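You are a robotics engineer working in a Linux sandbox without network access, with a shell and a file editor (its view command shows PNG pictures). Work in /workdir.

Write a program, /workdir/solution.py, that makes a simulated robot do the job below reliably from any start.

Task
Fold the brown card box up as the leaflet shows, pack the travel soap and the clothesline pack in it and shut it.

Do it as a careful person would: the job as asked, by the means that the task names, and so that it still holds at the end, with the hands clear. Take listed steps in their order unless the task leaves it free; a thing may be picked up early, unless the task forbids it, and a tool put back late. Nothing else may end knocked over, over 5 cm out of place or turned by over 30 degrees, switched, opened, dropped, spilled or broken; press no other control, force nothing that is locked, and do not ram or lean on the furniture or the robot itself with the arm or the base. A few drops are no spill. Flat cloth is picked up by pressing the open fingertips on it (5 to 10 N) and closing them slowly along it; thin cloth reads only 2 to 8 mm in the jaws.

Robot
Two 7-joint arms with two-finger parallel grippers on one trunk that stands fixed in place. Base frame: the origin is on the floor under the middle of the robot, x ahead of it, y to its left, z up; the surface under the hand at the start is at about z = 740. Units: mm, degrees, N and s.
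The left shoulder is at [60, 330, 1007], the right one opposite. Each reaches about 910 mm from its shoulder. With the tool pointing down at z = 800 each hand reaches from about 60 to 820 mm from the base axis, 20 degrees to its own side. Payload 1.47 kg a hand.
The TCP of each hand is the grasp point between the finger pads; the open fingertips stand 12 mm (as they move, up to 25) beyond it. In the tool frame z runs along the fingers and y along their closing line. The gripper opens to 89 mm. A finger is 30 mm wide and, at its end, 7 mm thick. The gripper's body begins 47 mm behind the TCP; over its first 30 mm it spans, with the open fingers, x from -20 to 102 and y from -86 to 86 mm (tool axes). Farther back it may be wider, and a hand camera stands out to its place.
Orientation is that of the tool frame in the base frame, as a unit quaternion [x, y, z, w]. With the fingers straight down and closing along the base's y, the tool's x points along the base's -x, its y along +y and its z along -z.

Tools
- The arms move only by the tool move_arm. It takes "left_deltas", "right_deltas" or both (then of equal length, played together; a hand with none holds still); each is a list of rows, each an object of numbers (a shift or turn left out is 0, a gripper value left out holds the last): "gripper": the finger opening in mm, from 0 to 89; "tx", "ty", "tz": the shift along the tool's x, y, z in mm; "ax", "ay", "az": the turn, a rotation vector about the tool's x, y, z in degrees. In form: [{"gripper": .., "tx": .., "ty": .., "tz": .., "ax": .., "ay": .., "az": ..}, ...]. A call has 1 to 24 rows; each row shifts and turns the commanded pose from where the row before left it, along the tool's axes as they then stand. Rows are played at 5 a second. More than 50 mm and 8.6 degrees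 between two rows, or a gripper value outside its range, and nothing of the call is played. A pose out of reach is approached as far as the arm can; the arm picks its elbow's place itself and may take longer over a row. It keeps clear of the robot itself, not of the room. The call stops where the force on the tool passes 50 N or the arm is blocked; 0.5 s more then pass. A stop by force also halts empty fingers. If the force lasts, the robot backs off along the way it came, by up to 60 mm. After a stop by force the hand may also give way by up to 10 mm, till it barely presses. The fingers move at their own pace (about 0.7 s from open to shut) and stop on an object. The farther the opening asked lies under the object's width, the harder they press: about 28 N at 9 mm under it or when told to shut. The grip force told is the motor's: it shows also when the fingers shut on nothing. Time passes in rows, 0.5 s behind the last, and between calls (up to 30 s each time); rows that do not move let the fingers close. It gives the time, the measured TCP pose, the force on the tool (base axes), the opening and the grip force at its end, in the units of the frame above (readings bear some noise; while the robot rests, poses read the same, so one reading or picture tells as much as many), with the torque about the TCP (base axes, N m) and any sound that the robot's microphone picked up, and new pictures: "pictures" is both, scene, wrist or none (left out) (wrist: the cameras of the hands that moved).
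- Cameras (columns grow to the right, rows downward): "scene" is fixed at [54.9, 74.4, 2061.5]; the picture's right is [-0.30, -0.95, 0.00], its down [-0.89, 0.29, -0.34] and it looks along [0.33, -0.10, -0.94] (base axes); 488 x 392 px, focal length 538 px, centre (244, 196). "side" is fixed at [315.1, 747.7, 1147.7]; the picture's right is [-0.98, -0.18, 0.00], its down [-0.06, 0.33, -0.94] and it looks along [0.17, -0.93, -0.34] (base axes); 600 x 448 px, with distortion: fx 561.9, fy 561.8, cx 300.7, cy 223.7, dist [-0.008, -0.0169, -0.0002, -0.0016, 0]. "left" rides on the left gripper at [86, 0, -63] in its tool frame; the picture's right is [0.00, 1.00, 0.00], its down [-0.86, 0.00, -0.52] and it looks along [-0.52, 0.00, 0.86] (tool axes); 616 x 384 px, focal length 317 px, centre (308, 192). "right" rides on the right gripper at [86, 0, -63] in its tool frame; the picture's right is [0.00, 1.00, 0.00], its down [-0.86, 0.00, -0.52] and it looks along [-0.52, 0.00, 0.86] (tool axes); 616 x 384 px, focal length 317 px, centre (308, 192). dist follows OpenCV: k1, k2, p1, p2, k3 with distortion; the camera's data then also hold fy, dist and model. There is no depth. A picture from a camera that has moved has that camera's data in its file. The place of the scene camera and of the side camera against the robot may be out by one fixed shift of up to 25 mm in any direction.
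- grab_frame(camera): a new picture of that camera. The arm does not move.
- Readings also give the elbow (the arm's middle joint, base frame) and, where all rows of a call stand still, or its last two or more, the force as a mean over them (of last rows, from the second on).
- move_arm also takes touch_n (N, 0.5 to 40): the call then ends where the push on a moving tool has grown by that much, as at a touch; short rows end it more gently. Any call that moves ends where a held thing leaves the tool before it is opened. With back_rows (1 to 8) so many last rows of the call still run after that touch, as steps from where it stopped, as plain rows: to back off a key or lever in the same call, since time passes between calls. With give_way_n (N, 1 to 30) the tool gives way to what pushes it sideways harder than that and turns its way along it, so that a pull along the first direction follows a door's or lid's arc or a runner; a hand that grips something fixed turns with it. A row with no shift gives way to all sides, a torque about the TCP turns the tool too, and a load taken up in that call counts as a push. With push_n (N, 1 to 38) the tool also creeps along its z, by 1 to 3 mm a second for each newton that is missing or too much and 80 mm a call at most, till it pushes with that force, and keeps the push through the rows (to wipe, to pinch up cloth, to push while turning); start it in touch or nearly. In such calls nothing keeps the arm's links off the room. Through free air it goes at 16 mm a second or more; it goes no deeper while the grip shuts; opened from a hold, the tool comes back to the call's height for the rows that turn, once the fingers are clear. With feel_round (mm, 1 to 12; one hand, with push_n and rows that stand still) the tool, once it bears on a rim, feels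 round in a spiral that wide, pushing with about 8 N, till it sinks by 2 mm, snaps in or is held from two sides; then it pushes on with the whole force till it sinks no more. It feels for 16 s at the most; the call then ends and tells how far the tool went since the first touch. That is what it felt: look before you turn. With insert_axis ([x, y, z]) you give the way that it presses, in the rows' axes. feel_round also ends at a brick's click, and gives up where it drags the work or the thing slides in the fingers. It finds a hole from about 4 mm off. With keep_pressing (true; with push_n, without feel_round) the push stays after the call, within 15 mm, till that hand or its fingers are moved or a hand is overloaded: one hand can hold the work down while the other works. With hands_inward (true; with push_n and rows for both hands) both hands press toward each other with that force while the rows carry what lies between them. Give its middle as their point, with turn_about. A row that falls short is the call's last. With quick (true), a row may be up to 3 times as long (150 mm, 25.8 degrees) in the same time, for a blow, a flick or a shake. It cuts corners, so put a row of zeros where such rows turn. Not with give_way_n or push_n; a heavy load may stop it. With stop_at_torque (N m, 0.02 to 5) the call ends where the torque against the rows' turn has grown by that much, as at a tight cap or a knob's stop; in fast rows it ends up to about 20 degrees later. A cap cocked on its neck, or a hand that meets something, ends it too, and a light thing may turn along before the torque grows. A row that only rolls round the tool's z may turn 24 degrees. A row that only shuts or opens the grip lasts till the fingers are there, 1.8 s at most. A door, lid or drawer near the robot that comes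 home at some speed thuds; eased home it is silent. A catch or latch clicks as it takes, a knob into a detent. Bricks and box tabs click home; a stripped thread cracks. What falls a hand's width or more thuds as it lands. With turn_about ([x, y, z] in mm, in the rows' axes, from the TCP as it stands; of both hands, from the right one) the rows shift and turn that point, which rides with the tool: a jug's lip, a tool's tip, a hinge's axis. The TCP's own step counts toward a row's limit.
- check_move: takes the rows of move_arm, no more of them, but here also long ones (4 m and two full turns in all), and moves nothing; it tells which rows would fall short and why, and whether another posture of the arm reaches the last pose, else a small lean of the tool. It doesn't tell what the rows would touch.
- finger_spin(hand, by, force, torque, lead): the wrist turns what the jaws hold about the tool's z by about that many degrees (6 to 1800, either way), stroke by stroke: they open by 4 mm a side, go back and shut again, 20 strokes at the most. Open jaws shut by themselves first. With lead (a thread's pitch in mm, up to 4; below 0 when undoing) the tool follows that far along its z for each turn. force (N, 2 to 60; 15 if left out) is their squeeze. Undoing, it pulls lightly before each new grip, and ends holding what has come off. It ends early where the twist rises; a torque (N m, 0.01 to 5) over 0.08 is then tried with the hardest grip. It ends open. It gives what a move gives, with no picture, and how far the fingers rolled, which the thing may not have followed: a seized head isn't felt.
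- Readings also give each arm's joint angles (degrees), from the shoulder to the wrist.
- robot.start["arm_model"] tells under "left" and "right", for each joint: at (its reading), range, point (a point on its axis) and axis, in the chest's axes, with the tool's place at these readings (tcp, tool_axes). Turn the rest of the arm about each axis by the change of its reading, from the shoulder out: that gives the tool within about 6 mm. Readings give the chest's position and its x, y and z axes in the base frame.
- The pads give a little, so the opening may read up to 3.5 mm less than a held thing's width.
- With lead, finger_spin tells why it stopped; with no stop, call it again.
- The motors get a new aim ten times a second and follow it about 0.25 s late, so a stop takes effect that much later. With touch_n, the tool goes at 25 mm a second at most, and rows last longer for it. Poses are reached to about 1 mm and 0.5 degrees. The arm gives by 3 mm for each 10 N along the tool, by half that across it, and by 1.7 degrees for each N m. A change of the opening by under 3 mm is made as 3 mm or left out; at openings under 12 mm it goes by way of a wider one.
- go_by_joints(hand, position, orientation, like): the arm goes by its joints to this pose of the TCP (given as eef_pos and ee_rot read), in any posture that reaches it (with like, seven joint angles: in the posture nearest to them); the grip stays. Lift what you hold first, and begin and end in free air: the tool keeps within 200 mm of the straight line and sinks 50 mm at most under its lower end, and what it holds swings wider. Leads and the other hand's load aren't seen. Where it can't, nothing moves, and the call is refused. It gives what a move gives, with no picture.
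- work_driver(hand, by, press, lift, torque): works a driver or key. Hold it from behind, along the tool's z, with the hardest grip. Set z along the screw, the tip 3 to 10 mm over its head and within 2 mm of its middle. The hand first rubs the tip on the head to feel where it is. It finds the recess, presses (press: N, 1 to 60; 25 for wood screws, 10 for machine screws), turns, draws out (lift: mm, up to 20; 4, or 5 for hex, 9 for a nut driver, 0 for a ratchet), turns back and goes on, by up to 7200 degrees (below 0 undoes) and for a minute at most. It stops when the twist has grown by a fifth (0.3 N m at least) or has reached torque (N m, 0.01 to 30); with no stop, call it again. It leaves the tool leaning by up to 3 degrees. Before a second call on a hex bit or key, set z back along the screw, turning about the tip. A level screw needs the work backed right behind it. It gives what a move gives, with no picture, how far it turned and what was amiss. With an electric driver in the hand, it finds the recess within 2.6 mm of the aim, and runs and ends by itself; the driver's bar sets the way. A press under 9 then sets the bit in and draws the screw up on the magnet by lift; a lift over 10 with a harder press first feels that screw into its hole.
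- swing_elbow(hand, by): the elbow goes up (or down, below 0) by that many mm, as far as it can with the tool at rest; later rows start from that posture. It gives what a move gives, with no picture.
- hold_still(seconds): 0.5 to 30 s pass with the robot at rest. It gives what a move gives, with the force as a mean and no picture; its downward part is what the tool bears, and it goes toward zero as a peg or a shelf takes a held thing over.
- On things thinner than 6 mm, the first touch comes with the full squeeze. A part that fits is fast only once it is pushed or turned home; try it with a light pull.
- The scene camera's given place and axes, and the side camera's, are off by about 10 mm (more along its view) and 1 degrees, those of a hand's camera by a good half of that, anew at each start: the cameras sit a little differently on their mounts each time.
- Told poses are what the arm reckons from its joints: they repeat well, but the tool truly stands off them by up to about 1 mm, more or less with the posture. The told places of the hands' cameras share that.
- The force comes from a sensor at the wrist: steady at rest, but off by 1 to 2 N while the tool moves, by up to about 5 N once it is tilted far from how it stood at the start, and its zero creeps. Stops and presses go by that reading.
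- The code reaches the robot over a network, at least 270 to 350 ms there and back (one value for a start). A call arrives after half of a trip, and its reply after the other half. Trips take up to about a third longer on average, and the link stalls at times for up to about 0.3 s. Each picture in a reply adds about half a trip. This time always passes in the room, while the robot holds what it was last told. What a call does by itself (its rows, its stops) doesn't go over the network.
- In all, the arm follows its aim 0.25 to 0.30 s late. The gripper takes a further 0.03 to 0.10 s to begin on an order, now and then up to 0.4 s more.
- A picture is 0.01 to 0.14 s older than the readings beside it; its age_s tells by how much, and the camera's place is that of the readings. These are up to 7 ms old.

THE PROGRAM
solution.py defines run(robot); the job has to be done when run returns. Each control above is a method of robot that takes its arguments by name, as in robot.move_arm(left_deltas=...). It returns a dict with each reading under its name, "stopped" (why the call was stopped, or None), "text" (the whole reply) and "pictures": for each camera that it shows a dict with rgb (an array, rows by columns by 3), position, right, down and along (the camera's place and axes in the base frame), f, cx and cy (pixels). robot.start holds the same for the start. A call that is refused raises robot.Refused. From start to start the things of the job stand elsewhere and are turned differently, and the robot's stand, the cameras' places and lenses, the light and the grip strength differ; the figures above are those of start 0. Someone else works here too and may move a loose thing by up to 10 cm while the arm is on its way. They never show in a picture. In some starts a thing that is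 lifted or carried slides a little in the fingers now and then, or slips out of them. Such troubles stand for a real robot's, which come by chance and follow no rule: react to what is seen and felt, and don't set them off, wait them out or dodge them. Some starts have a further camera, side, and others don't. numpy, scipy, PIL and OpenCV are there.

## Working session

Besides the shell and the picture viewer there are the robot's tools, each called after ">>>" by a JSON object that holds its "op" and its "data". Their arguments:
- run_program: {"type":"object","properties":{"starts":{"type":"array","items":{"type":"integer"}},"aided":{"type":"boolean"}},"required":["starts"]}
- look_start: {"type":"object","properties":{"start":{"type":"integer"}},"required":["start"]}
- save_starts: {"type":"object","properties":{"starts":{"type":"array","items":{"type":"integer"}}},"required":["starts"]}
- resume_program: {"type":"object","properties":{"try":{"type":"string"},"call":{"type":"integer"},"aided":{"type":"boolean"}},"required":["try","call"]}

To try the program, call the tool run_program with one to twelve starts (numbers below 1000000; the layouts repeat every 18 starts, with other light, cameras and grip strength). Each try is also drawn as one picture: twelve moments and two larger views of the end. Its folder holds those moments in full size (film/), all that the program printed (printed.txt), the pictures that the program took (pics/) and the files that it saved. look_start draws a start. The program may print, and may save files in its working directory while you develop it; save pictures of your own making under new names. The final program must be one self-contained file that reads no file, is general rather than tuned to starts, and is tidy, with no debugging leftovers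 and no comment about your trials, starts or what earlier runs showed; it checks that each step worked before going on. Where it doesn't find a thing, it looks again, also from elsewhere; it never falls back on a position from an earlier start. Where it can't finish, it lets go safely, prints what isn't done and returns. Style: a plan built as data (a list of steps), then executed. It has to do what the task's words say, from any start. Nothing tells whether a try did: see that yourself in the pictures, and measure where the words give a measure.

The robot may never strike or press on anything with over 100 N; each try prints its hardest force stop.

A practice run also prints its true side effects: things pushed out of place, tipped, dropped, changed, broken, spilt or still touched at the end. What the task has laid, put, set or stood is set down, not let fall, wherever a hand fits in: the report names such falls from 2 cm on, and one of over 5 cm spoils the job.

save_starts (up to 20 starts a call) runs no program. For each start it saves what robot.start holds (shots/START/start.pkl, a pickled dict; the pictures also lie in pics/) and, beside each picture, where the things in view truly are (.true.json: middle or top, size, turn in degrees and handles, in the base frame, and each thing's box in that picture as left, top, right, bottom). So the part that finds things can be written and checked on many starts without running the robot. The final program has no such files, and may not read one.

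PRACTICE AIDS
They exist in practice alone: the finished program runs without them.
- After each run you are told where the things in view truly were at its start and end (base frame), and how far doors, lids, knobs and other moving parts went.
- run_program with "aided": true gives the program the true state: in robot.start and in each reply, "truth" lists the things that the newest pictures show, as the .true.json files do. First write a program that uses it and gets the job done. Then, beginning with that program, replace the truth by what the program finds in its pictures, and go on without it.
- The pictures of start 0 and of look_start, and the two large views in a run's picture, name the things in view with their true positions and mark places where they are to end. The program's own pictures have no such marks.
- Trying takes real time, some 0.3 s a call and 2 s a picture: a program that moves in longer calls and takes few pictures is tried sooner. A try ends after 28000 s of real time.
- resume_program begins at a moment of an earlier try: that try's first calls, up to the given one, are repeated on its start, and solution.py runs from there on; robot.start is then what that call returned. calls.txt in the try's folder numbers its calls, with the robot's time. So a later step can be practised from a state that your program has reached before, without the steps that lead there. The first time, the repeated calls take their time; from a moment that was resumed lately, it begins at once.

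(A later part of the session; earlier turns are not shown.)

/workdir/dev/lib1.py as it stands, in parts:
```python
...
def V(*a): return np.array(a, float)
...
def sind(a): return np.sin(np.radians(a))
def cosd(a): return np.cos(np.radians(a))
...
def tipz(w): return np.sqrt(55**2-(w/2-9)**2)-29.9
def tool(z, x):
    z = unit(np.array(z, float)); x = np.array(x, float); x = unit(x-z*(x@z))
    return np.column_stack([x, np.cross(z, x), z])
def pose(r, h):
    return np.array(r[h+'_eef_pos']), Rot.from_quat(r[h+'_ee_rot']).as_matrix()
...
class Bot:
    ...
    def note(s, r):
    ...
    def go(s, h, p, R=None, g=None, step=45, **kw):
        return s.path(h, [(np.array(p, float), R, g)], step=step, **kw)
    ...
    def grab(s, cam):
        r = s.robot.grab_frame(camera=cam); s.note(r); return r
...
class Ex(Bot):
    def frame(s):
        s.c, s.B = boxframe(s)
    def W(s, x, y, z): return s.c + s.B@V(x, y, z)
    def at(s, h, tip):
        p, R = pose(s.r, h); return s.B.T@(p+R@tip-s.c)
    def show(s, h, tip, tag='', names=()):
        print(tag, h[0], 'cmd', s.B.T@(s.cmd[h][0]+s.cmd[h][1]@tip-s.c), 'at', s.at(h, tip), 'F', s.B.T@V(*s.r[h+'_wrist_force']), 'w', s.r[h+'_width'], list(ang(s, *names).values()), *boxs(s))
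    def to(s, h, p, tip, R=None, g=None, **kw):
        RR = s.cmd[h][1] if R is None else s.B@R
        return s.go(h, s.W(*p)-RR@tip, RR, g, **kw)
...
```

>>> {"op": "run_program", "data": {"starts": [14], "aided": true}}

```text
start 14: the program ran to its end; ended at 54 s after 28 calls; force stops 0; side effects: kit box is still touched; picture: runs/008_start14/film.png
truly, at the start (base frame, mm): brown card box middle [523.0, -153.0, 741.0], turned 172.0 degrees; travel soap middle [465.0, 140.0, 753.0], turned -90.0 degrees; brown card box inside top [523.0, -155.0, 743.0], turned 172.0 degrees; clothesline pack middle [555.0, 140.0, 753.0], turned -90.0 degrees; blue goods tray middle [510.0, 140.0, 746.0], turned -90.0 degrees; brown card box right side middle [414.0, -138.0, 741.0], turned to -0.0 degrees (shut 90.0, open 0.0); brown card box right back ear middle [398.0, -249.0, 741.0], turned to 0.0 degrees (shut 90.0, open 0.0); brown card box back wall middle [507.0, -268.0, 741.0], turned to -0.0 degrees (shut 90.0, open 0.0); brown card box right front ear middle [430.0, -26.0, 741.0], turned to -0.0 degrees (shut 90.0, open 0.0); brown card box right lid wing middle [392.0, -367.0, 741.0], turned to 0.0 degrees (shut 90.0, open 0.0); brown card box inner wall middle [548.0, 25.0, 741.0], turned to -0.0 degrees (shut 90.0, open 0.0); brown card box front wall middle [539.0, -39.0, 741.0], turned to -0.0 degrees (shut 90.0, open 0.0); brown card box lid middle [492.0, -377.0, 741.0], turned to 0.0 degrees (shut 90.0, open 0.0); brown card box wall top middle [544.0, -7.0, 741.0], turned to -0.0 degrees (shut 90.0, open 0.0); brown card box left side middle [633.0, -169.0, 741.0], turned to -0.0 degrees (shut 90.0, open 0.0); brown card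 box left back ear middle [617.0, -280.0, 741.0], turned to 0.0 degrees (shut 90.0, open 0.0)
truly, at the end (base frame, mm): brown card box middle [526.0, -154.0, 742.0], turned 172.0 degrees; travel soap middle [465.0, 140.0, 753.0], turned -90.0 degrees; brown card box inside top [526.0, -156.0, 743.0], turned 172.0 degrees; clothesline pack middle [555.0, 140.0, 753.0], turned -90.0 degrees; brown card box right side middle [416.0, -139.0, 742.0], turned to 0.0 degrees (shut 90.0, open 0.0); brown card box front wall middle [542.0, -40.0, 742.0], turned to 0.0 degrees (shut 90.0, open 0.0); brown card box right back ear middle [401.0, -251.0, 742.0], turned to 0.0 degrees (shut 90.0, open 0.0); brown card box wall top middle [547.0, -8.0, 742.0], turned to -0.0 degrees (shut 90.0, open 0.0); brown card box left side middle [636.0, -170.0, 742.0], turned to 0.0 degrees (shut 90.0, open 0.0); brown card box left front ear middle [651.0, -58.0, 742.0], turned to 0.0 degrees (shut 90.0, open 0.0); brown card box right front ear middle [432.0, -27.0, 742.0], turned to 0.0 degrees (shut 90.0, open 0.0); brown card box inner wall middle [551.0, 24.0, 742.0], turned to -0.0 degrees (shut 90.0, open 0.0); brown card box back wall middle [510.0, -269.0, 741.0], turned to -0.0 degrees (shut 90.0, open 0.0); brown card box left back ear middle [620.0, -281.0, 742.0], turned to 0.0 degrees (shut 90.0, open 0.0); brown card box right lid wing middle [395.0, -368.0, 742.0], turned to 0.0 degrees (shut 90.0, open 0.0); brown card box lid middle [495.0, -378.0, 741.0], turned to 0.0 degrees (shut 90.0, open 0.0)
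truly, parts that move: brown card box right side turns from 90 (shut) to 0 (open) degrees: -0 at the start, -0 to -0 on the way, 0 at the end; brown card box right back ear turns from 90 (shut) to 0 (open) degrees: 0 at the start, 0 to 0 on the way, 0 at the end; brown card box back wall turns from 90 (shut) to 0 (open) degrees: -0 at the start, -0 to -0 on the way, -0 at the end; brown card box right front ear turns from 90 (shut) to 0 (open) degrees: -0 at the start, -0 to -0 on the way, 0 at the end; brown card box right lid wing turns from 90 (shut) to 0 (open) degrees: 0 at the start, 0 to 0 on the way, 0 at the end; brown card box inner wall turns from 90 (shut) to 0 (open) degrees: -0 at the start, -0 to -0 on the way, -0 at the end; brown card box front wall turns from 90 (shut) to 0 (open) degrees: -0 at the start, -0 to -0 on the way, 0 at the end; brown card box lid turns from 90 (shut) to 0 (open) degrees: 0 at the start, 0 to 0 on the way, 0 at the end
   >> touch
 l cmd [ -5.5 -50.5   4.2] at [ -5.5 -50.5   4.2] F [-0.  -0.7  1.3] w 69.9 [] [523.0, -153.0, 741.0] 172.0 0
 l cmd [ -5.  -50.    1.2] at [ -5.8 -50.    3.7] F [ 0.5 -2.1  4.7] w 70.5 [] [524.0, -154.0, 741.0] 172.0 0
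 l cmd [ -5.  -50.   -1.8] at [ -6.  -49.9   3.4] F [ 1.6 -2.5  7.5] w 70.8 [] [524.0, -154.0, 741.0] 172.0 0
 l cmd [ -5.  -50.   -4.8] at [ -6.7 -49.9   2.9] F [ 3.5 -3.8 12.1] w 71.7 [] [524.0, -154.0, 741.0] 172.0 0
   >> touch
 r cmd [148.6  39.1  -0.3] at [148.6  39.1  -0.3] F [-0.3 -0.3  0.3] w 88.8 [] [524.0, -154.0, 741.0] 172.0 0
 r cmd [143.  40.   0.] at [143.3  40.7   0. ] F [ 0.3  0.1 -0.3] w 88.8 [] [524.0, -154.0, 741.0] 172.0 0
   >> touch
 r cmd [136.5  40.4   1.9] at [136.5  40.4   1.9] F [0.7 0.5 2.3] w 88.8 [] [525.0, -154.0, 741.0] 172.0 0
0.5 r cmd [136.  40.   0.] at [137.4  40.5   1.3] F [2.8 1.2 6.8] w 89.1 [-0.0, 0.0, 0.0] [525.0, -154.0, 742.0] 172.0 0
1 r cmd [135.5  40.    0. ] at [137.1  40.3   1.4] F [2.5 1.5 6.2] w 89.1 [-0.0, 0.0, 0.0] [525.0, -154.0, 742.0] 172.0 0
1.5 r cmd [135.  40.   0.] at [136.2  40.2   1.7] F [3.  0.2 6.6] w 88.8 [-0.0, 0.0, 0.0] [525.0, -154.0, 742.0] 172.0 0
2 r cmd [134.5  40.    0. ] at [136.2  40.2   1.7] F [2.7 0.3 6.5] w 88.8 [-0.0, 0.0, 0.0] [525.0, -154.0, 742.0] 172.0 0
2 r cmd [134.5  40.    1.9] at [135.5  40.3   2.1] F [ 2.5 -0.3  4. ] w 88.8 [-0.0, 0.0, 0.0] [526.0, -154.0, 742.0] 172.0 0
4 r cmd [134.4  40.    3.7] at [135.3  40.1   2.7] F [ 0.2 -0.2 -0.2] w 88.8 [-0.0, 0.0, 0.0] [526.0, -154.0, 742.0] 172.0 0
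6 r cmd [134.3  40.    5.6] at [134.3  39.8   3.8] F [-0.1 -0.2 -0.1] w 88.8 [-0.0, 0.0, 0.0] [526.0, -154.0, 742.0] 172.0 0
10 r cmd [133.7  40.    9.2] at [134.3  40.2   7.6] F [-0.1 -0.  -0.3] w 88.8 [-0.0, 0.0, 0.0] [526.0, -154.0, 742.0] 172.0 0
15 r cmd [132.7  40.   13.7] at [133.4  40.2  12.7] F [-0.  -0.7 -0.5] w 88.8 [-0.0, 0.0, 0.0] [526.0, -154.0, 742.0] 172.0 0
20 r cmd [131.3  40.   18.2] at [131.1  40.5  16.4] F [ 0.4 -0.4 -0.1] w 88.8 [-0.0, 0.0, 0.0] [526.0, -154.0, 742.0] 172.0 0
30 r cmd [127.4  40.   26.5] at [128.1  40.7  25.1] F [ 0.1  0.  -0.6] w 88.8 [-0.0, 0.0, 0.0] [526.0, -154.0, 742.0] 172.0 0
off r cmd [150.  40.  30.] at [150.8  41.1  28.7] F [ 0.2 -0.4 -0.4] w 88.8 [0.0, 0.0, 0.0] [526.0, -154.0, 742.0] 172.0 0
```

```bash
cd /workdir; cut -c1-200 $(ls -d runs/* | tail -1)/printed.txt | head -14
```

```text
   >> touch
 l cmd [ -5.5 -50.5   4.2] at [ -5.5 -50.5   4.2] F [-0.  -0.7  1.3] w 69.9 [] [523.0, -153.0, 741.0] 172.0 0
 l cmd [ -5.  -50.    1.2] at [ -5.8 -50.    3.7] F [ 0.5 -2.1  4.7] w 70.5 [] [524.0, -154.0, 741.0] 172.0 0
 l cmd [ -5.  -50.   -1.8] at [ -6.  -49.9   3.4] F [ 1.6 -2.5  7.5] w 70.8 [] [524.0, -154.0, 741.0] 172.0 0
 l cmd [ -5.  -50.   -4.8] at [ -6.7 -49.9   2.9] F [ 3.5 -3.8 12.1] w 71.7 [] [524.0, -154.0, 741.0] 172.0 0
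   >> touch
 r cmd [148.6  39.1  -0.3] at [148.6  39.1  -0.3] F [-0.3 -0.3  0.3] w 88.8 [] [524.0, -154.0, 741.0] 172.0 0
 r cmd [143.  40.   0.] at [143.3  40.7   0. ] F [ 0.3  0.1 -0.3] w 88.8 [] [524.0, -154.0, 741.0] 172.0 0
   >> touch
 r cmd [136.5  40.4   1.9] at [136.5  40.4   1.9] F [0.7 0.5 2.3] w 88.8 [] [525.0, -154.0, 741.0] 172.0 0
0.5 r cmd [136.  40.   0.] at [137.4  40.5   1.3] F [2.8 1.2 6.8] w 89.1 [-0.0, 0.0, 0.0] [525.0, -154.0, 742.0] 172.0 0
1 r cmd [135.5  40.    0. ] at [137.1  40.3   1.4] F [2.5 1.5 6.2] w 89.1 [-0.0, 0.0, 0.0] [525.0, -154.0, 742.0] 172.0 0
1.5 r cmd [135.  40.   0.] at [136.2  40.2   1.7] F [3.  0.2 6.6] w 88.8 [-0.0, 0.0, 0.0] [525.0, -154.0, 742.0] 172.0 0
2 r cmd [134.5  40.    0. ] at [136.2  40.2   1.7] F [2.7 0.3 6.5] w 88.8 [-0.0, 0.0, 0.0] [525.0, -154.0, 742.0] 172.0 0
```

```bash
cd /workdir; cat > dev/e5.py <<'EOF'
def run(robot):
    b = Ex(robot); b.frame()
    N = ('right side',)
    tl = V(12, 0, tipz(70))
    b.go('right', b.W(150, 200, 250))
    b.to('left', (-5, -40, 150), tl, tool((0, sind(20), -cosd(20)), (0, -1, 0)), 70)
    b.to('left', (-5, -40, 15), tl)
    b.to('left', (-5, -40, -12), tl, step=3); b.show('left', tl)
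    y0 = 30
    for name, R, g, tip in (
        ('pad3', tool((-sind(3), 0, -cosd(3)), (0, 1, 0)), 89, V(0, 44.5, tipz(89))),
        ('pad12', tool((-sind(12), 0, -cosd(12)), (0, 1, 0)), 89, V(0, 44.5, tipz(89))),
        ('out0', tool((0, 0, -1), (0, 1, 0)), 0, V(0, -7, tipz(0))),
        ('out-10', tool((sind(10), 0, -cosd(10)), (0, 1, 0)), 0, V(0, -7, tipz(0))),
        ('out+5', tool((-sind(5), 0, -cosd(5)), (0, 1, 0)), 0, V(0, -7, tipz(0))),
        ):
        print('=====', name); b.frame()
        b.to('right', (150, y0, 60), tip, R, g)
        b.to('right', (148, y0, 8), tip)
        if name == 'pad3': b.grab('right')
        b.to('right', (148, y0, -5), tip, touch_n=2, step=1)
        z0 = b.at('right', tip)[2]
        b.to('right', (146, y0, z0-2.5), tip, step=1); b.show('right', tip, 'down')
        b.to('right', (138, y0, z0-2.5), tip, step=1); b.show('right', tip, 'in', N)
        b.to('right', (134, y0, z0-2.5), tip, step=1); b.show('right', tip, 'in', N)
        for dz in (2, 5, 9):
            b.to('right', (134-dz/6, y0, z0+dz), tip, step=1); b.show('right', tip, dz, N)
        b.to('right', (150, y0, 10), tip); b.show('right', tip, 'off', N)
EOF
cat dev/lib1.py dev/e5.py > solution.py
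```

```text
(no output)
```

>>> {"op": "run_program", "data": {"starts": [14], "aided": true}}

```text
start 14: the program ran to its end; ended at 112 s after 57 calls; force stops 0; side effects: kit box is still touched; picture: runs/009_start14/film.png
truly, at the start (base frame, mm): brown card box middle [523.0, -153.0, 741.0], turned 172.0 degrees; travel soap middle [465.0, 140.0, 753.0], turned -90.0 degrees; brown card box inside top [523.0, -155.0, 743.0], turned 172.0 degrees; clothesline pack middle [555.0, 140.0, 753.0], turned -90.0 degrees; blue goods tray middle [510.0, 140.0, 746.0], turned -90.0 degrees; brown card box right side middle [414.0, -138.0, 741.0], turned to -0.0 degrees (shut 90.0, open 0.0); brown card box right back ear middle [398.0, -249.0, 741.0], turned to 0.0 degrees (shut 90.0, open 0.0); brown card box back wall middle [507.0, -268.0, 741.0], turned to -0.0 degrees (shut 90.0, open 0.0); brown card box right front ear middle [430.0, -26.0, 741.0], turned to -0.0 degrees (shut 90.0, open 0.0); brown card box right lid wing middle [392.0, -367.0, 741.0], turned to 0.0 degrees (shut 90.0, open 0.0); brown card box inner wall middle [548.0, 25.0, 741.0], turned to -0.0 degrees (shut 90.0, open 0.0); brown card box front wall middle [539.0, -39.0, 741.0], turned to -0.0 degrees (shut 90.0, open 0.0); brown card box lid middle [492.0, -377.0, 741.0], turned to 0.0 degrees (shut 90.0, open 0.0); brown card box wall top middle [544.0, -7.0, 741.0], turned to -0.0 degrees (shut 90.0, open 0.0); brown card box left side middle [633.0, -169.0, 741.0], turned to -0.0 degrees (shut 90.0, open 0.0); brown card box left back ear middle [617.0, -280.0, 741.0], turned to 0.0 degrees (shut 90.0, open 0.0)
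truly, at the end (base frame, mm): brown card box middle [553.0, -161.0, 742.0], turned 172.0 degrees; travel soap middle [465.0, 140.0, 753.0], turned -90.0 degrees; brown card box inside top [553.0, -162.0, 743.0], turned 172.0 degrees; clothesline pack middle [555.0, 140.0, 753.0], turned -90.0 degrees; brown card box right side middle [444.0, -145.0, 741.0], turned to -0.0 degrees (shut 90.0, open 0.0); brown card box front wall middle [570.0, -46.0, 742.0], turned to 0.0 degrees (shut 90.0, open 0.0); brown card box right back ear middle [428.0, -257.0, 742.0], turned to 0.0 degrees (shut 90.0, open 0.0); brown card box wall top middle [574.0, -14.0, 742.0], turned to -0.0 degrees (shut 90.0, open 0.0); brown card box right front ear middle [460.0, -34.0, 742.0], turned to 0.0 degrees (shut 90.0, open 0.0); brown card box left side middle [663.0, -176.0, 742.0], turned to 0.1 degrees (shut 90.0, open 0.0); brown card box inner wall middle [579.0, 18.0, 742.0], turned to -0.0 degrees (shut 90.0, open 0.0); brown card box left front ear middle [679.0, -65.0, 742.0], turned to 0.0 degrees (shut 90.0, open 0.0); brown card box back wall middle [537.0, -275.0, 741.0], turned to -0.0 degrees (shut 90.0, open 0.0); brown card box left back ear middle [647.0, -288.0, 742.0], turned to 0.0 degrees (shut 90.0, open 0.0); brown card box right lid wing middle [423.0, -374.0, 742.0], turned to 0.0 degrees (shut 90.0, open 0.0); brown card box lid middle [522.0, -385.0, 741.0], turned to 0.0 degrees (shut 90.0, open 0.0)
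truly, parts that move: brown card box right side turns from 90 (shut) to 0 (open) degrees: -0 at the start, -0 to 3.9 on the way, -0 at the end; brown card box right back ear turns from 90 (shut) to 0 (open) degrees: 0 at the start, 0 to 0 on the way, 0 at the end; brown card box back wall turns from 90 (shut) to 0 (open) degrees: -0 at the start, -0 to -0 on the way, -0 at the end; brown card box right front ear turns from 90 (shut) to 0 (open) degrees: -0 at the start, -0 to -0 on the way, 0 at the end; brown card box right lid wing turns from 90 (shut) to 0 (open) degrees: 0 at the start, 0 to 0 on the way, 0 at the end; brown card box inner wall turns from 90 (shut) to 0 (open) degrees: -0 at the start, -0 to -0 on the way, -0 at the end; brown card box front wall turns from 90 (shut) to 0 (open) degrees: -0 at the start, -0 to -0 on the way, 0 at the end; brown card box lid turns from 90 (shut) to 0 (open) degrees: 0 at the start, 0 to 0 on the way, 0 at the end
0.2  10.5] F [-0.1 -0.3  0.1] w 88.8 [0.6] [536.0, -157.0, 742.0] 173.0 0
===== out0
   >> touch
down r cmd [146.   30.   -3.4] at [147.3  29.9  -1. ] F [2.9 1.7 6.2] w 0.0 [] [536.0, -157.0, 742.0] 173.0 0
in r cmd [138.   30.   -3.4] at [139.4  29.7  -1. ] F [4.1 0.2 6.5] w 0.0 [0.6] [536.0, -157.0, 742.0] 173.0 0
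in r cmd [134.   30.   -3.4] at [135.3  29.5  -0.8] F [ 4.5 -0.3  5.8] w 0.0 [0.4] [540.0, -158.0, 742.0] 173.0 0
2 r cmd [133.7  30.    1.1] at [134.   29.7   1.4] F [ 0.1 -0.1 -0.3] w 0.0 [0.3] [542.0, -158.0, 742.0] 173.0 0
5 r cmd [133.2  30.    4.1] at [133.2  29.6   4.2] F [ 0.1  0.  -0.2] w 0.0 [0.3] [542.0, -158.0, 742.0] 173.0 0
9 r cmd [132.5  30.    8.1] at [133.   29.7   7.9] F [ 0.  -0.1 -0.5] w 0.0 [0.3] [542.0, -158.0, 742.0] 173.0 0
off r cmd [150.  30.  10.] at [150.1  30.5  10.3] F [-0.4 -0.1 -0.4] w 0.0 [0.3] [542.0, -158.0, 742.0] 173.0 0
===== out-10
   >> touch
down r cmd [146.  30.  -4.] at [147.   29.5  -1.3] F [ 3.4 -0.5  5.3] w 0.0 [] [542.0, -158.0, 742.0] 172.0 0
in r cmd [138.  30.  -4.] at [138.7  29.2  -1.4] F [4.8 0.2 7. ] w 0.0 [0.3] [544.0, -158.0, 742.0] 172.0 0
in r cmd [134.  30.  -4.] at [135.1  29.6  -1.4] F [ 4.  -0.7  6.7] w 0.0 [0.2] [547.0, -159.0, 742.0] 172.0 0
2 r cmd [133.7  30.    0.5] at [133.6  30.2   0.7] F [ 0.  -0.2 -0.3] w 0.0 [0.2] [549.0, -159.0, 742.0] 172.0 0
5 r cmd [133.2  30.    3.5] at [133.3  29.9   4.1] F [ 0.2 -0.4 -0.1] w 0.0 [0.2] [549.0, -160.0, 742.0] 172.0 0
9 r cmd [132.5  30.    7.5] at [132.5  29.8   7.9] F [0.3 0.2 0. ] w 0.0 [0.2] [549.0, -160.0, 742.0] 172.0 0
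off r cmd [150.  30.  10.] at [150.   30.   10.2] F [0.1 0.2 0. ] w 0.0 [0.2] [549.0, -160.0, 742.0] 172.0 0
===== out+5
   >> touch
down r cmd [146.   30.   -2.5] at [147.4  29.6  -0.1] F [ 5.1 -0.1  8.7] w 0.0 [] [549.0, -160.0, 742.0] 172.0 0
in r cmd [138.   30.   -2.5] at [139.9  30.2   0.1] F [ 5.3 -0.4  9.3] w 0.0 [0.2] [549.0, -160.0, 742.0] 172.0 0
in r cmd [134.   30.   -2.5] at [134.7  30.2  -0.3] F [3.9 0.1 8.5] w 0.0 [-0.0] [553.0, -160.0, 741.0] 172.0 0
2 r cmd [133.7  30.    2. ] at [134.1  30.6   1.6] F [ 0.8 -0.6 -0.3] w 0.0 [-0.0] [553.0, -161.0, 742.0] 172.0 0
5 r cmd [133.2  30.    5. ] at [133.2  30.5   4.3] F [ 0.2 -0.2 -0.3] w 0.0 [-0.0] [553.0, -161.0, 742.0] 172.0 0
9 r cmd [132.5  30.    9. ] at [132.9  30.3   8.4] F [ 0.1  0.2 -0.3] w 0.0 [-0.0] [553.0, -161.0, 742.0] 172.0 0
off r cmd [150.  30.  10.] at [150.1  30.4   9.1] F [-0.2 -0.2 -0.5] w 0.0 [-0.0] [553.0, -161.0, 742.0] 172.0 0
```

```bash
cd /workdir; cut -c1-200 $(ls -d runs/* | tail -1)/printed.txt | head -22
```

```text
 l cmd [ -5. -40. -12.] at [ -7.8 -39.7   2.7] F [ 6.4 -5.5 22. ] w 72.9 [] [524.0, -154.0, 741.0] 172.0 0
===== pad3
   >> touch
down r cmd [146.   30.   -2.7] at [147.7  30.1  -0.8] F [ 4.5 -0.1  6.8] w 88.8 [] [523.0, -155.0, 741.0] 172.0 0
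in r cmd [138.   30.   -2.7] at [140.9  30.1  -0.7] F [5.7 0.8 7.5] w 89.1 [-0.0] [523.0, -155.0, 741.0] 172.0 0
in r cmd [134.   30.   -2.7] at [135.7  30.9  -0.4] F [5.8 0.4 5.9] w 89.1 [-0.0] [528.0, -155.0, 741.0] 172.0 0
2 r cmd [133.7  30.    1.8] at [134.1  31.1   1.2] F [ 2.5  0.4 -0.7] w 88.8 [1.5] [529.0, -155.0, 742.0] 173.0 0
5 r cmd [133.2  30.    4.8] at [133.1  30.8   3.7] F [ 2.5  0.9 -1.7] w 88.8 [3.9] [530.0, -155.0, 742.0] 173.0 0
9 r cmd [132.5  30.    8.8] at [132.   30.6   8.7] F [ 0.  -0.2 -0.8] w 88.8 [0.6] [530.0, -155.0, 741.0] 173.0 0
off r cmd [150.  30.  10.] at [148.8  30.3  10.3] F [ 0.5 -0.1 -0.3] w 88.8 [0.6] [530.0, -155.0, 741.0] 173.0 0
===== pad12
   >> touch
down r cmd [146.  30.  -2.] at [147.6  30.3   0.1] F [2.5 2.  6.4] w 89.1 [] [530.0, -155.0, 741.0] 173.0 0
in r cmd [138.  30.  -2.] at [141.8  29.5   0.3] F [ 6.5  1.1 10. ] w 89.1 [0.6] [530.0, -155.0, 742.0] 173.0 0
in r cmd [134.  30.  -2.] at [137.8  29.1   0.2] F [ 6.3 -0.   9.3] w 89.1 [0.4] [532.0, -156.0, 742.0] 173.0 0
2 r cmd [133.7  30.    2.5] at [132.9  29.8   2.6] F [ 0.7 -0.2 -0.2] w 88.8 [0.6] [536.0, -157.0, 741.0] 173.0 0
5 r cmd [133.2  30.    5.5] at [133.   29.9   5.5] F [ 0.2 -0.7 -0.3] w 88.8 [0.6] [536.0, -157.0, 741.0] 173.0 0
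9 r cmd [132.5  30.    9.5] at [131.6  29.9   9.7] F [-0.2 -0.   0.1] w 88.8 [0.6] [536.0, -157.0, 741.0] 173.0 0
off r cmd [150.  30.  10.] at [149.8  30.2  10.5] F [-0.1 -0.3  0.1] w 88.8 [0.6] [536.0, -157.0, 742.0] 173.0 0
===== out0
   >> touch
down r cmd [146.   30.   -3.4] at [147.3  29.9  -1. ] F [2.9 1.7 6.2] w 0.0 [] [536.0, -157.0, 742.0] 173.0 0
```

```bash
cd /workdir; cat > dev/e6.py <<'EOF'
def run(robot):
    b = Ex(robot); b.frame()
    N = ('right side',)
    tl = V(12, 0, tipz(70))
    b.go('right', b.W(150, 200, 250))
    b.to('left', (-5, -30, 150), tl, tool((0, sind(15), -cosd(15)), (0, -1, 0)), 70)
    b.to('left', (-5, -30, 15), tl)
    b.to('left', (-5, -30, 0), tl, step=3); b.show('left', tl)
    b.to('left', (0, -32, -18), tl, step=3); b.show('left', tl)
    y0 = 30
    name, R, g, tip = ('pad3', tool((-sind(3), 0, -cosd(3)), (0, 1, 0)), 89, V(0, 44.5, tipz(89)))
    b.to('right', (150, y0, 60), tip, R, g)
    b.to('right', (148, y0, 8), tip)
    b.grab('right')
    b.to('right', (148, y0, -5), tip, touch_n=2, step=1)
    z0 = b.at('right', tip)[2]
    b.to('right', (146, y0, z0-1.5), tip, step=1); b.show('right', tip, 'down')
    for x in (140, 137, 134):
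        b.to('right', (x, y0, z0-1.5), tip, step=3); b.show('right', tip, 'in', N); b.show('left', tl, '     ')
    for th in (2, 5, 9, 14, 20, 30):
        L = 52-th/10
        b.to('right', (81.5+L*cosd(th), y0, z0+L*sind(th)), tip, step=3); b.show('right', tip, th, N); b.show('left', tl, '     ')
    b.grab('right')
    b.to('right', (150, y0, 30), tip); b.show('right', tip, 'off', N)
EOF
cat dev/lib1.py dev/e6.py > solution.py
```

```text
(no output)
```

>>> {"op": "run_program", "data": {"starts": [14], "aided": true}}

```text
start 14: the program ran to its end; ended at 44 s after 23 calls; force stops 0; side effects: kit box is still touched; picture: runs/010_start14/film.png
truly, at the start (base frame, mm): brown card box middle [523.0, -153.0, 741.0], turned 172.0 degrees; travel soap middle [465.0, 140.0, 753.0], turned -90.0 degrees; brown card box inside top [523.0, -155.0, 743.0], turned 172.0 degrees; clothesline pack middle [555.0, 140.0, 753.0], turned -90.0 degrees; blue goods tray middle [510.0, 140.0, 746.0], turned -90.0 degrees; brown card box right side middle [414.0, -138.0, 741.0], turned to -0.0 degrees (shut 90.0, open 0.0); brown card box right back ear middle [398.0, -249.0, 741.0], turned to 0.0 degrees (shut 90.0, open 0.0); brown card box back wall middle [507.0, -268.0, 741.0], turned to -0.0 degrees (shut 90.0, open 0.0); brown card box right front ear middle [430.0, -26.0, 741.0], turned to -0.0 degrees (shut 90.0, open 0.0); brown card box right lid wing middle [392.0, -367.0, 741.0], turned to 0.0 degrees (shut 90.0, open 0.0); brown card box inner wall middle [548.0, 25.0, 741.0], turned to -0.0 degrees (shut 90.0, open 0.0); brown card box front wall middle [539.0, -39.0, 741.0], turned to -0.0 degrees (shut 90.0, open 0.0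); brown card box lid middle [492.0, -377.0, 741.0], turned to 0.0 degrees (shut 90.0, open 0.0); brown card box wall top middle [544.0, -7.0, 741.0], turned to -0.0 degrees (shut 90.0, open 0.0); brown card box left side middle [633.0, -169.0, 741.0], turned to -0.0 degrees (shut 90.0, open 0.0); brown card box left back ear middle [617.0, -280.0, 741.0], turned to 0.0 degrees (shut 90.0, open 0.0)
truly, at the end (base frame, mm): brown card box middle [529.0, -154.0, 741.0], turned 173.0 degrees; travel soap middle [465.0, 140.0, 753.0], turned -90.0 degrees; brown card box inside top [529.0, -156.0, 743.0], turned 173.0 degrees; clothesline pack middle [555.0, 140.0, 753.0], turned -90.0 degrees; brown card box right side middle [419.0, -140.0, 742.0], turned to 1.1 degrees (shut 90.0, open 0.0); brown card box right back ear middle [405.0, -251.0, 742.0], turned to 0.0 degrees (shut 90.0, open 0.0); brown card box front wall middle [544.0, -39.0, 742.0], turned to 0.0 degrees (shut 90.0, open 0.0); brown card box left side middle [639.0, -168.0, 742.0], turned to 0.0 degrees (shut 90.0, open 0.0); brown card box wall top middle [548.0, -7.0, 742.0], turned to -0.0 degrees (shut 90.0, open 0.0); brown card box back wall middle [514.0, -269.0, 741.0], turned to 0.0 degrees (shut 90.0, open 0.0); brown card box left front ear middle [653.0, -57.0, 742.0], turned to 0.0 degrees (shut 90.0, open 0.0); brown card box right front ear middle [434.0, -28.0, 742.0], turned to 0.0 degrees (shut 90.0, open 0.0); brown card box inner wall middle [552.0, 25.0, 742.0], turned to -0.0 degrees (shut 90.0, open 0.0); brown card box left back ear middle [624.0, -280.0, 742.0], turned to 0.0 degrees (shut 90.0, open 0.0); brown card box right lid wing middle [401.0, -369.0, 742.0], turned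 to 0.0 degrees (shut 90.0, open 0.0); brown card box lid middle [500.0, -378.0, 741.0], turned to -0.0 degrees (shut 90.0, open 0.0)
truly, parts that move: brown card box right side turns from 90 (shut) to 0 (open) degrees: -0 at the start, -0 to 1.1 on the way, 1.1 at the end; brown card box right back ear turns from 90 (shut) to 0 (open) degrees: 0 at the start, 0 to 0 on the way, 0 at the end; brown card box back wall turns from 90 (shut) to 0 (open) degrees: -0 at the start, -0 to -0 on the way, 0 at the end; brown card box right front ear turns from 90 (shut) to 0 (open) degrees: -0 at the start, -0 to -0 on the way, 0 at the end; brown card box right lid wing turns from 90 (shut) to 0 (open) degrees: 0 at the start, 0 to 0 on the way, 0 at the end; brown card box inner wall turns from 90 (shut) to 0 (open) degrees: -0 at the start, -0 to -0 on the way, -0 at the end; brown card box front wall turns from 90 (shut) to 0 (open) degrees: -0 at the start, -0 to -0 on the way, 0 at the end; brown card box lid turns from 90 (shut) to 0 (open) degrees: 0 at the start, 0 to 0 on the way, -0 at the end
 l cmd [ -5. -30.   0.] at [ -6.1 -30.    3.4] F [ 0.1 -0.9  5.6] w 70.5 [] [523.0, -153.0, 741.0] 172.0 0
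 l cmd [  0. -32. -18.] at [ -5.9 -29.6   2.1] F [ 4.1 -3.7 25.7] w 73.2 [] [523.0, -153.0, 741.0] 172.0 0
   >> touch
down r cmd [146.   30.   -1.7] at [147.   30.3  -0.6] F [1.4 0.6 3.4] w 88.8 [] [525.0, -155.0, 741.0] 172.0 0
in r cmd [140.   30.   -1.7] at [140.5  29.7  -0.4] F [ 2.  -0.3  2.9] w 88.8 [0.0] [525.0, -155.0, 741.0] 172.0 0
      l cmd [  0. -32. -18.] at [ -6.2 -28.7   3.7] F [ 0.3 -0.1  2.9] w 69.9 [] [525.0, -155.0, 741.0] 172.0 0
in r cmd [137.   30.   -1.7] at [137.4  29.6  -0.4] F [1.6 0.  3. ] w 88.8 [0.0] [525.0, -155.0, 741.0] 172.0 0
      l cmd [  0. -32. -18.] at [ -6.2 -28.8   3.7] F [0.2 0.  2.9] w 69.9 [] [525.0, -155.0, 741.0] 172.0 0
in r cmd [134.   30.   -1.7] at [135.5  30.1  -0.3] F [ 4.  -0.2  3.8] w 88.8 [-0.0] [527.0, -154.0, 741.0] 172.0 0
      l cmd [  0. -32. -18.] at [ -6.7 -29.2   3.8] F [-0.5  0.3  2.5] w 69.6 [] [527.0, -154.0, 741.0] 172.0 0
2 r cmd [133.3  30.    1.6] at [133.6  30.7   0.8] F [ 1.4  0.2 -0.1] w 88.8 [1.0] [529.0, -154.0, 741.0] 173.0 0
      l cmd [  0. -32. -18.] at [ -6.8 -29.3   3.4] F [-0.7 -0.2  3. ] w 69.6 [] [529.0, -154.0, 741.0] 173.0 0
5 r cmd [132.8  30.    4.3] at [132.3  29.9   4.3] F [ 0.  -0.3 -0.3] w 88.8 [1.1] [529.0, -154.0, 741.0] 173.0 0
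      l cmd [  0. -32. -18.] at [ -6.8 -29.5   3.4] F [-0.5 -0.5  3.2] w 69.6 [] [529.0, -154.0, 741.0] 173.0 0
9 r cmd [132.   30.    7.8] at [131.7  30.2   7.4] F [-0.1 -0.1 -0.3] w 88.8 [1.1] [529.0, -154.0, 741.0] 173.0 0
      l cmd [  0. -32. -18.] at [ -6.8 -29.5   3.4] F [-0.5 -0.4  3.4] w 69.6 [] [529.0, -154.0, 741.0] 173.0 0
14 r cmd [130.6  30.   12. ] at [130.1  30.6  12. ] F [ 0.2  0.2 -0.3] w 88.8 [1.1] [529.0, -154.0, 741.0] 173.0 0
      l cmd [  0. -32. -18.] at [ -6.8 -29.5   3.4] F [-0.5 -0.5  3.2] w 69.6 [] [529.0, -154.0, 741.0] 173.0 0
20 r cmd [128.5  30.   16.9] at [128.9  29.8  16.8] F [ 0.1 -0.6  0.4] w 88.8 [1.1] [529.0, -154.0, 741.0] 173.0 0
      l cmd [  0. -32. -18.] at [ -6.8 -29.5   3.4] F [-0.7 -0.3  3.1] w 69.6 [] [529.0, -154.0, 741.0] 173.0 0
30 r cmd [123.9  30.   24.3] at [123.5  30.4  24. ] F [ 0.1 -0.4 -0.3] w 88.8 [1.1] [529.0, -154.0, 741.0] 173.0 0
      l cmd [  0. -32. -18.] at [ -6.8 -29.5   3.4] F [-0.5 -0.4  3.4] w 69.6 [] [529.0, -154.0, 741.0] 173.0 0
off r cmd [150.  30.  30.] at [150.1  29.7  29.2] F [0.2 0.  0.2] w 88.8 [1.1] [529.0, -154.0, 741.0] 173.0 0
```

```bash
cd /workdir; python3 - <<'EOF'
s=open('dev/e6.py').read()
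s=s.replace("""    b.to('left', (0, -32, -18), tl, step=3); b.show('left', tl)
""","""    ax = [float(v) for v in b.cmd['left'][1].T@V(0, 0, -1)]
    try:
        b.note(robot.move_arm(left_deltas=[{}]*10, push_n=25, keep_pressing=True, insert_axis=ax))
    except robot.Refused as e:
        print('refused', e); b.note(robot.move_arm(left_deltas=[{}]*10, push_n=25, keep_pressing=True))
    b.show('left', tl)
""")
s=s.replace("L = 52-th/10","L = 53.5-th/20")
s=s.replace("(140, 137, 134)","(140, 137, 135)")
open('dev/e6.py','w').write(s)
EOF
cat dev/lib1.py dev/e6.py > solution.py
```

```text
(no output)
```

>>> {"op": "run_program", "data": {"starts": [14], "aided": true}}

```text
start 14: the program ran to its end; ended at 45 s after 23 calls; force stops 0; side effects: kit box is still touched; picture: runs/011_start14/film.png
truly, at the start (base frame, mm): brown card box middle [523.0, -153.0, 741.0], turned 172.0 degrees; travel soap middle [465.0, 140.0, 753.0], turned -90.0 degrees; brown card box inside top [523.0, -155.0, 743.0], turned 172.0 degrees; clothesline pack middle [555.0, 140.0, 753.0], turned -90.0 degrees; blue goods tray middle [510.0, 140.0, 746.0], turned -90.0 degrees; brown card box right side middle [414.0, -138.0, 741.0], turned to -0.0 degrees (shut 90.0, open 0.0); brown card box right back ear middle [398.0, -249.0, 741.0], turned to 0.0 degrees (shut 90.0, open 0.0); brown card box back wall middle [507.0, -268.0, 741.0], turned to -0.0 degrees (shut 90.0, open 0.0); brown card box right front ear middle [430.0, -26.0, 741.0], turned to -0.0 degrees (shut 90.0, open 0.0); brown card box right lid wing middle [392.0, -367.0, 741.0], turned to 0.0 degrees (shut 90.0, open 0.0); brown card box inner wall middle [548.0, 25.0, 741.0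], turned to -0.0 degrees (shut 90.0, open 0.0); brown card box front wall middle [539.0, -39.0, 741.0], turned to -0.0 degrees (shut 90.0, open 0.0); brown card box lid middle [492.0, -377.0, 741.0], turned to 0.0 degrees (shut 90.0, open 0.0); brown card box wall top middle [544.0, -7.0, 741.0], turned to -0.0 degrees (shut 90.0, open 0.0); brown card box left side middle [633.0, -169.0, 741.0], turned to -0.0 degrees (shut 90.0, open 0.0); brown card box left back ear middle [617.0, -280.0, 741.0], turned to 0.0 degrees (shut 90.0, open 0.0)
truly, at the end (base frame, mm): brown card box middle [526.0, -155.0, 741.0], turned 172.0 degrees; travel soap middle [465.0, 140.0, 753.0], turned -90.0 degrees; brown card box inside top [526.0, -157.0, 743.0], turned 172.0 degrees; clothesline pack middle [555.0, 140.0, 753.0], turned -90.0 degrees; brown card box right side middle [416.0, -140.0, 742.0], turned to 0.5 degrees (shut 90.0, open 0.0); brown card box right back ear middle [401.0, -252.0, 742.0], turned to 0.0 degrees (shut 90.0, open 0.0); brown card box front wall middle [542.0, -40.0, 742.0], turned to 0.0 degrees (shut 90.0, open 0.0); brown card box left side middle [636.0, -170.0, 742.0], turned to 0.0 degrees (shut 90.0, open 0.0); brown card box wall top middle [546.0, -8.0, 742.0], turned to -0.0 degrees (shut 90.0, open 0.0); brown card box left front ear middle [651.0, -58.0, 742.0], turned to 0.0 degrees (shut 90.0, open 0.0); brown card box back wall middle [510.0, -270.0, 741.0], turned to 0.0 degrees (shut 90.0, open 0.0); brown card box right front ear middle [432.0, -28.0, 742.0], turned to 0.0 degrees (shut 90.0, open 0.0); brown card box inner wall middle [550.0, 24.0, 742.0], turned to -0.0 degrees (shut 90.0, open 0.0); brown card box left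 back ear middle [620.0, -281.0, 742.0], turned to 0.0 degrees (shut 90.0, open 0.0); brown card box right lid wing middle [396.0, -369.0, 742.0], turned to 0.0 degrees (shut 90.0, open 0.0); brown card box lid middle [495.0, -379.0, 741.0], turned to -0.0 degrees (shut 90.0, open 0.0)
truly, parts that move: brown card box right side turns from 90 (shut) to 0 (open) degrees: -0 at the start, -0 to 6 on the way, 0.5 at the end; brown card box right back ear turns from 90 (shut) to 0 (open) degrees: 0 at the start, 0 to 0 on the way, 0 at the end; brown card box back wall turns from 90 (shut) to 0 (open) degrees: -0 at the start, -0 to -0 on the way, 0 at the end; brown card box right front ear turns from 90 (shut) to 0 (open) degrees: -0 at the start, -0 to -0 on the way, 0 at the end; brown card box right lid wing turns from 90 (shut) to 0 (open) degrees: 0 at the start, 0 to 0 on the way, 0 at the end; brown card box inner wall turns from 90 (shut) to 0 (open) degrees: -0 at the start, -0 to -0 on the way, -0 at the end; brown card box front wall turns from 90 (shut) to 0 (open) degrees: -0 at the start, -0 to -0 on the way, 0 at the end; brown card box lid turns from 90 (shut) to 0 (open) degrees: 0 at the start, 0 to 0 on the way, -0 at the end
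 l cmd [ -5. -30.   0.] at [ -6.1 -30.    3.4] F [ 0.1 -0.9  5.6] w 70.5 [] [523.0, -153.0, 741.0] 172.0 0
 l cmd [ -5. -30.   0.] at [ -7.4 -29.6   2.5] F [ 7.3 -5.5 24.4] w 72.3 [] [524.0, -154.0, 741.0] 172.0 0
   >> touch
down r cmd [146.   30.   -1.5] at [146.9  30.3  -0.7] F [2.4 1.1 5.5] w 88.8 [] [524.0, -154.0, 741.0] 172.0 0
in r cmd [140.   30.   -1.5] at [139.8  30.6  -0.5] F [ 1.6 -0.4  2.7] w 88.8 [0.0] [524.0, -154.0, 741.0] 172.0 0
      l cmd [ -5. -30.   0.] at [ -7.8 -29.2   2.5] F [ 6.9 -5.5 25.5] w 72.3 [] [524.0, -154.0, 741.0] 172.0 0
in r cmd [137.   30.   -1.5] at [138.4  30.2  -0.4] F [ 4.2 -0.7  3.1] w 88.8 [-0.0] [524.0, -154.0, 741.0] 172.0 0
      l cmd [ -5. -30.   0.] at [ -7.9 -29.1   2.6] F [ 6.8 -5.1 25.1] w 72.3 [] [524.0, -154.0, 741.0] 172.0 0
in r cmd [135.   30.   -1.5] at [137.7  30.3  -0.7] F [6.2 1.2 5.5] w 89.1 [-0.0] [525.0, -154.0, 741.0] 172.0 0
      l cmd [ -5. -30.   0.] at [ -8.5 -29.    2.4] F [ 5.4 -4.  24. ] w 72.3 [] [525.0, -154.0, 741.0] 172.0 0
2 r cmd [134.9  30.    1.8] at [136.8  31.    0.2] F [ 3.3 -0.   0. ] w 88.8 [0.6] [526.0, -155.0, 741.0] 172.0 0
      l cmd [ -5. -30.   0.] at [ -8.9 -28.8   2.2] F [ 5.7 -3.7 23.6] w 72.3 [] [526.0, -155.0, 741.0] 172.0 0
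5 r cmd [134.5  30.    4.6] at [136.2  31.2   1.7] F [ 3.9 -0.6 -0.9] w 88.8 [2.4] [526.0, -155.0, 741.0] 172.0 0
      l cmd [ -5. -30.   0.] at [ -9.2 -28.6   2.5] F [ 5.4 -3.8 23.7] w 72.0 [] [526.0, -155.0, 741.0] 172.0 0
9 r cmd [133.9  30.    8.3] at [136.   31.1   6.2] F [ 2.9  0.2 -1.8] w 88.8 [6.0] [526.0, -155.0, 741.0] 172.0 0
      l cmd [ -5. -30.   0.] at [ -9.2 -28.6   2.4] F [ 5.3 -3.8 23.5] w 72.3 [] [526.0, -155.0, 741.0] 172.0 0
14 r cmd [132.7  30.   12.7] at [131.5  30.6  12.1] F [ 0.4 -0.4  0. ] w 88.8 [0.5] [526.0, -155.0, 741.0] 172.0 0
      l cmd [ -5. -30.   0.] at [ -9.2 -28.6   2.4] F [ 5.2 -3.8 23.6] w 72.3 [] [526.0, -155.0, 741.0] 172.0 0
20 r cmd [130.8  30.   17.9] at [130.1  30.6  17.3] F [-0.2 -0.4 -0.3] w 88.8 [0.5] [526.0, -155.0, 741.0] 172.0 0
      l cmd [ -5. -30.   0.] at [ -9.3 -28.5   2.3] F [ 5.6 -3.8 23.9] w 72.3 [] [526.0, -155.0, 741.0] 172.0 0
30 r cmd [126.5  30.   26. ] at [126.5  30.1  25.8] F [0.3 0.1 0.4] w 88.8 [0.5] [526.0, -155.0, 741.0] 172.0 0
      l cmd [ -5. -30.   0.] at [ -9.3 -28.5   2.4] F [ 5.3 -3.7 23.5] w 72.3 [] [526.0, -155.0, 741.0] 172.0 0
off r cmd [150.  30.  30.] at [149.5  30.1  29.4] F [ 0.   0.  -0.1] w 88.8 [0.5] [526.0, -155.0, 741.0] 172.0 0
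```

```bash
cd /workdir; cat >> dev/lib1.py <<'EOF'
    def press(s, h, n, shift=(0, 0, 0), rows=8):
        R = s.cmd[h][1]; ax = [float(v) for v in R.T@V(0, 0, -1)]
        t = R.T@s.B@V(*shift)/rows
        row = dict(tx=float(t[0]), ty=float(t[1]), tz=float(t[2]))
        r = s.note(s.robot.move_arm(**{h+'_deltas': [row]*rows+[{}]*2}, push_n=n, keep_pressing=True, insert_axis=ax))
        s.cmd[h] = pose(r, h)
EOF
cat > dev/e7.py <<'EOF'
def run(robot):
    b = Ex(robot); b.frame()
    N = ('right side', 'right back ear')
    tl = V(12, 0, tipz(50))
    b.go('right', b.W(150, 200, 250))
    b.to('left', (-15, -40, 150), tl, tool((0, sind(20), -cosd(20)), (0, -1, 0)), 50)
    b.to('left', (-15, -40, 15), tl)
    b.to('left', (-15, -40, 1), tl, step=3); b.show('left', tl)
    b.press('left', 28, (9, -4, 0)); b.show('left', tl)
    y0 = 30
    name, R, g, tip = ('pad3', tool((-sind(3), 0, -cosd(3)), (0, 1, 0)), 89, V(0, 44.5, tipz(89)))
    b.to('right', (150, y0, 60), tip, R, g)
    b.to('right', (148, y0, 8), tip)
    b.grab('right')
    b.to('right', (148, y0, -5), tip, touch_n=2, step=1)
    z0 = b.at('right', tip)[2]
    b.to('right', (146, y0, z0-2), tip, step=1); b.show('right', tip, 'down')
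    b.to('right', (132, y0, z0-2), tip, step=3); b.show('right', tip, 'in', N); b.show('left', tl, '     ')
    for th in (8, 16, 24, 32):
        L = 50-th/10
        b.to('right', (81.5+L*cosd(th), y0, z0+(L+8)*sind(th)), tip, step=3); b.show('right', tip, th, N); b.show('left', tl, '     ')
    b.to('right', (110, y0, 33), tip, step=3); b.show('right', tip, '', N)
    b.to('right', (125, y0, 25), tip, step=3); b.show('right', tip, 'back', N)
    b.to('right', (95, y0, 35), tip, step=3); b.show('right', tip, '', N)
    b.to('right', (83, y0, 38), tip, step=3); b.show('right', tip, '', N)
    b.grab('right')
    b.to('right', (130, y0, 30), tip); b.show('right', tip, 'off', N)
    b.note(robot.hold_still(seconds=10)); b.show('right', tip, 'off', N)
    b.grab('side')
EOF
cat dev/lib1.py dev/e7.py > solution.py
```

```text
(no output)
```

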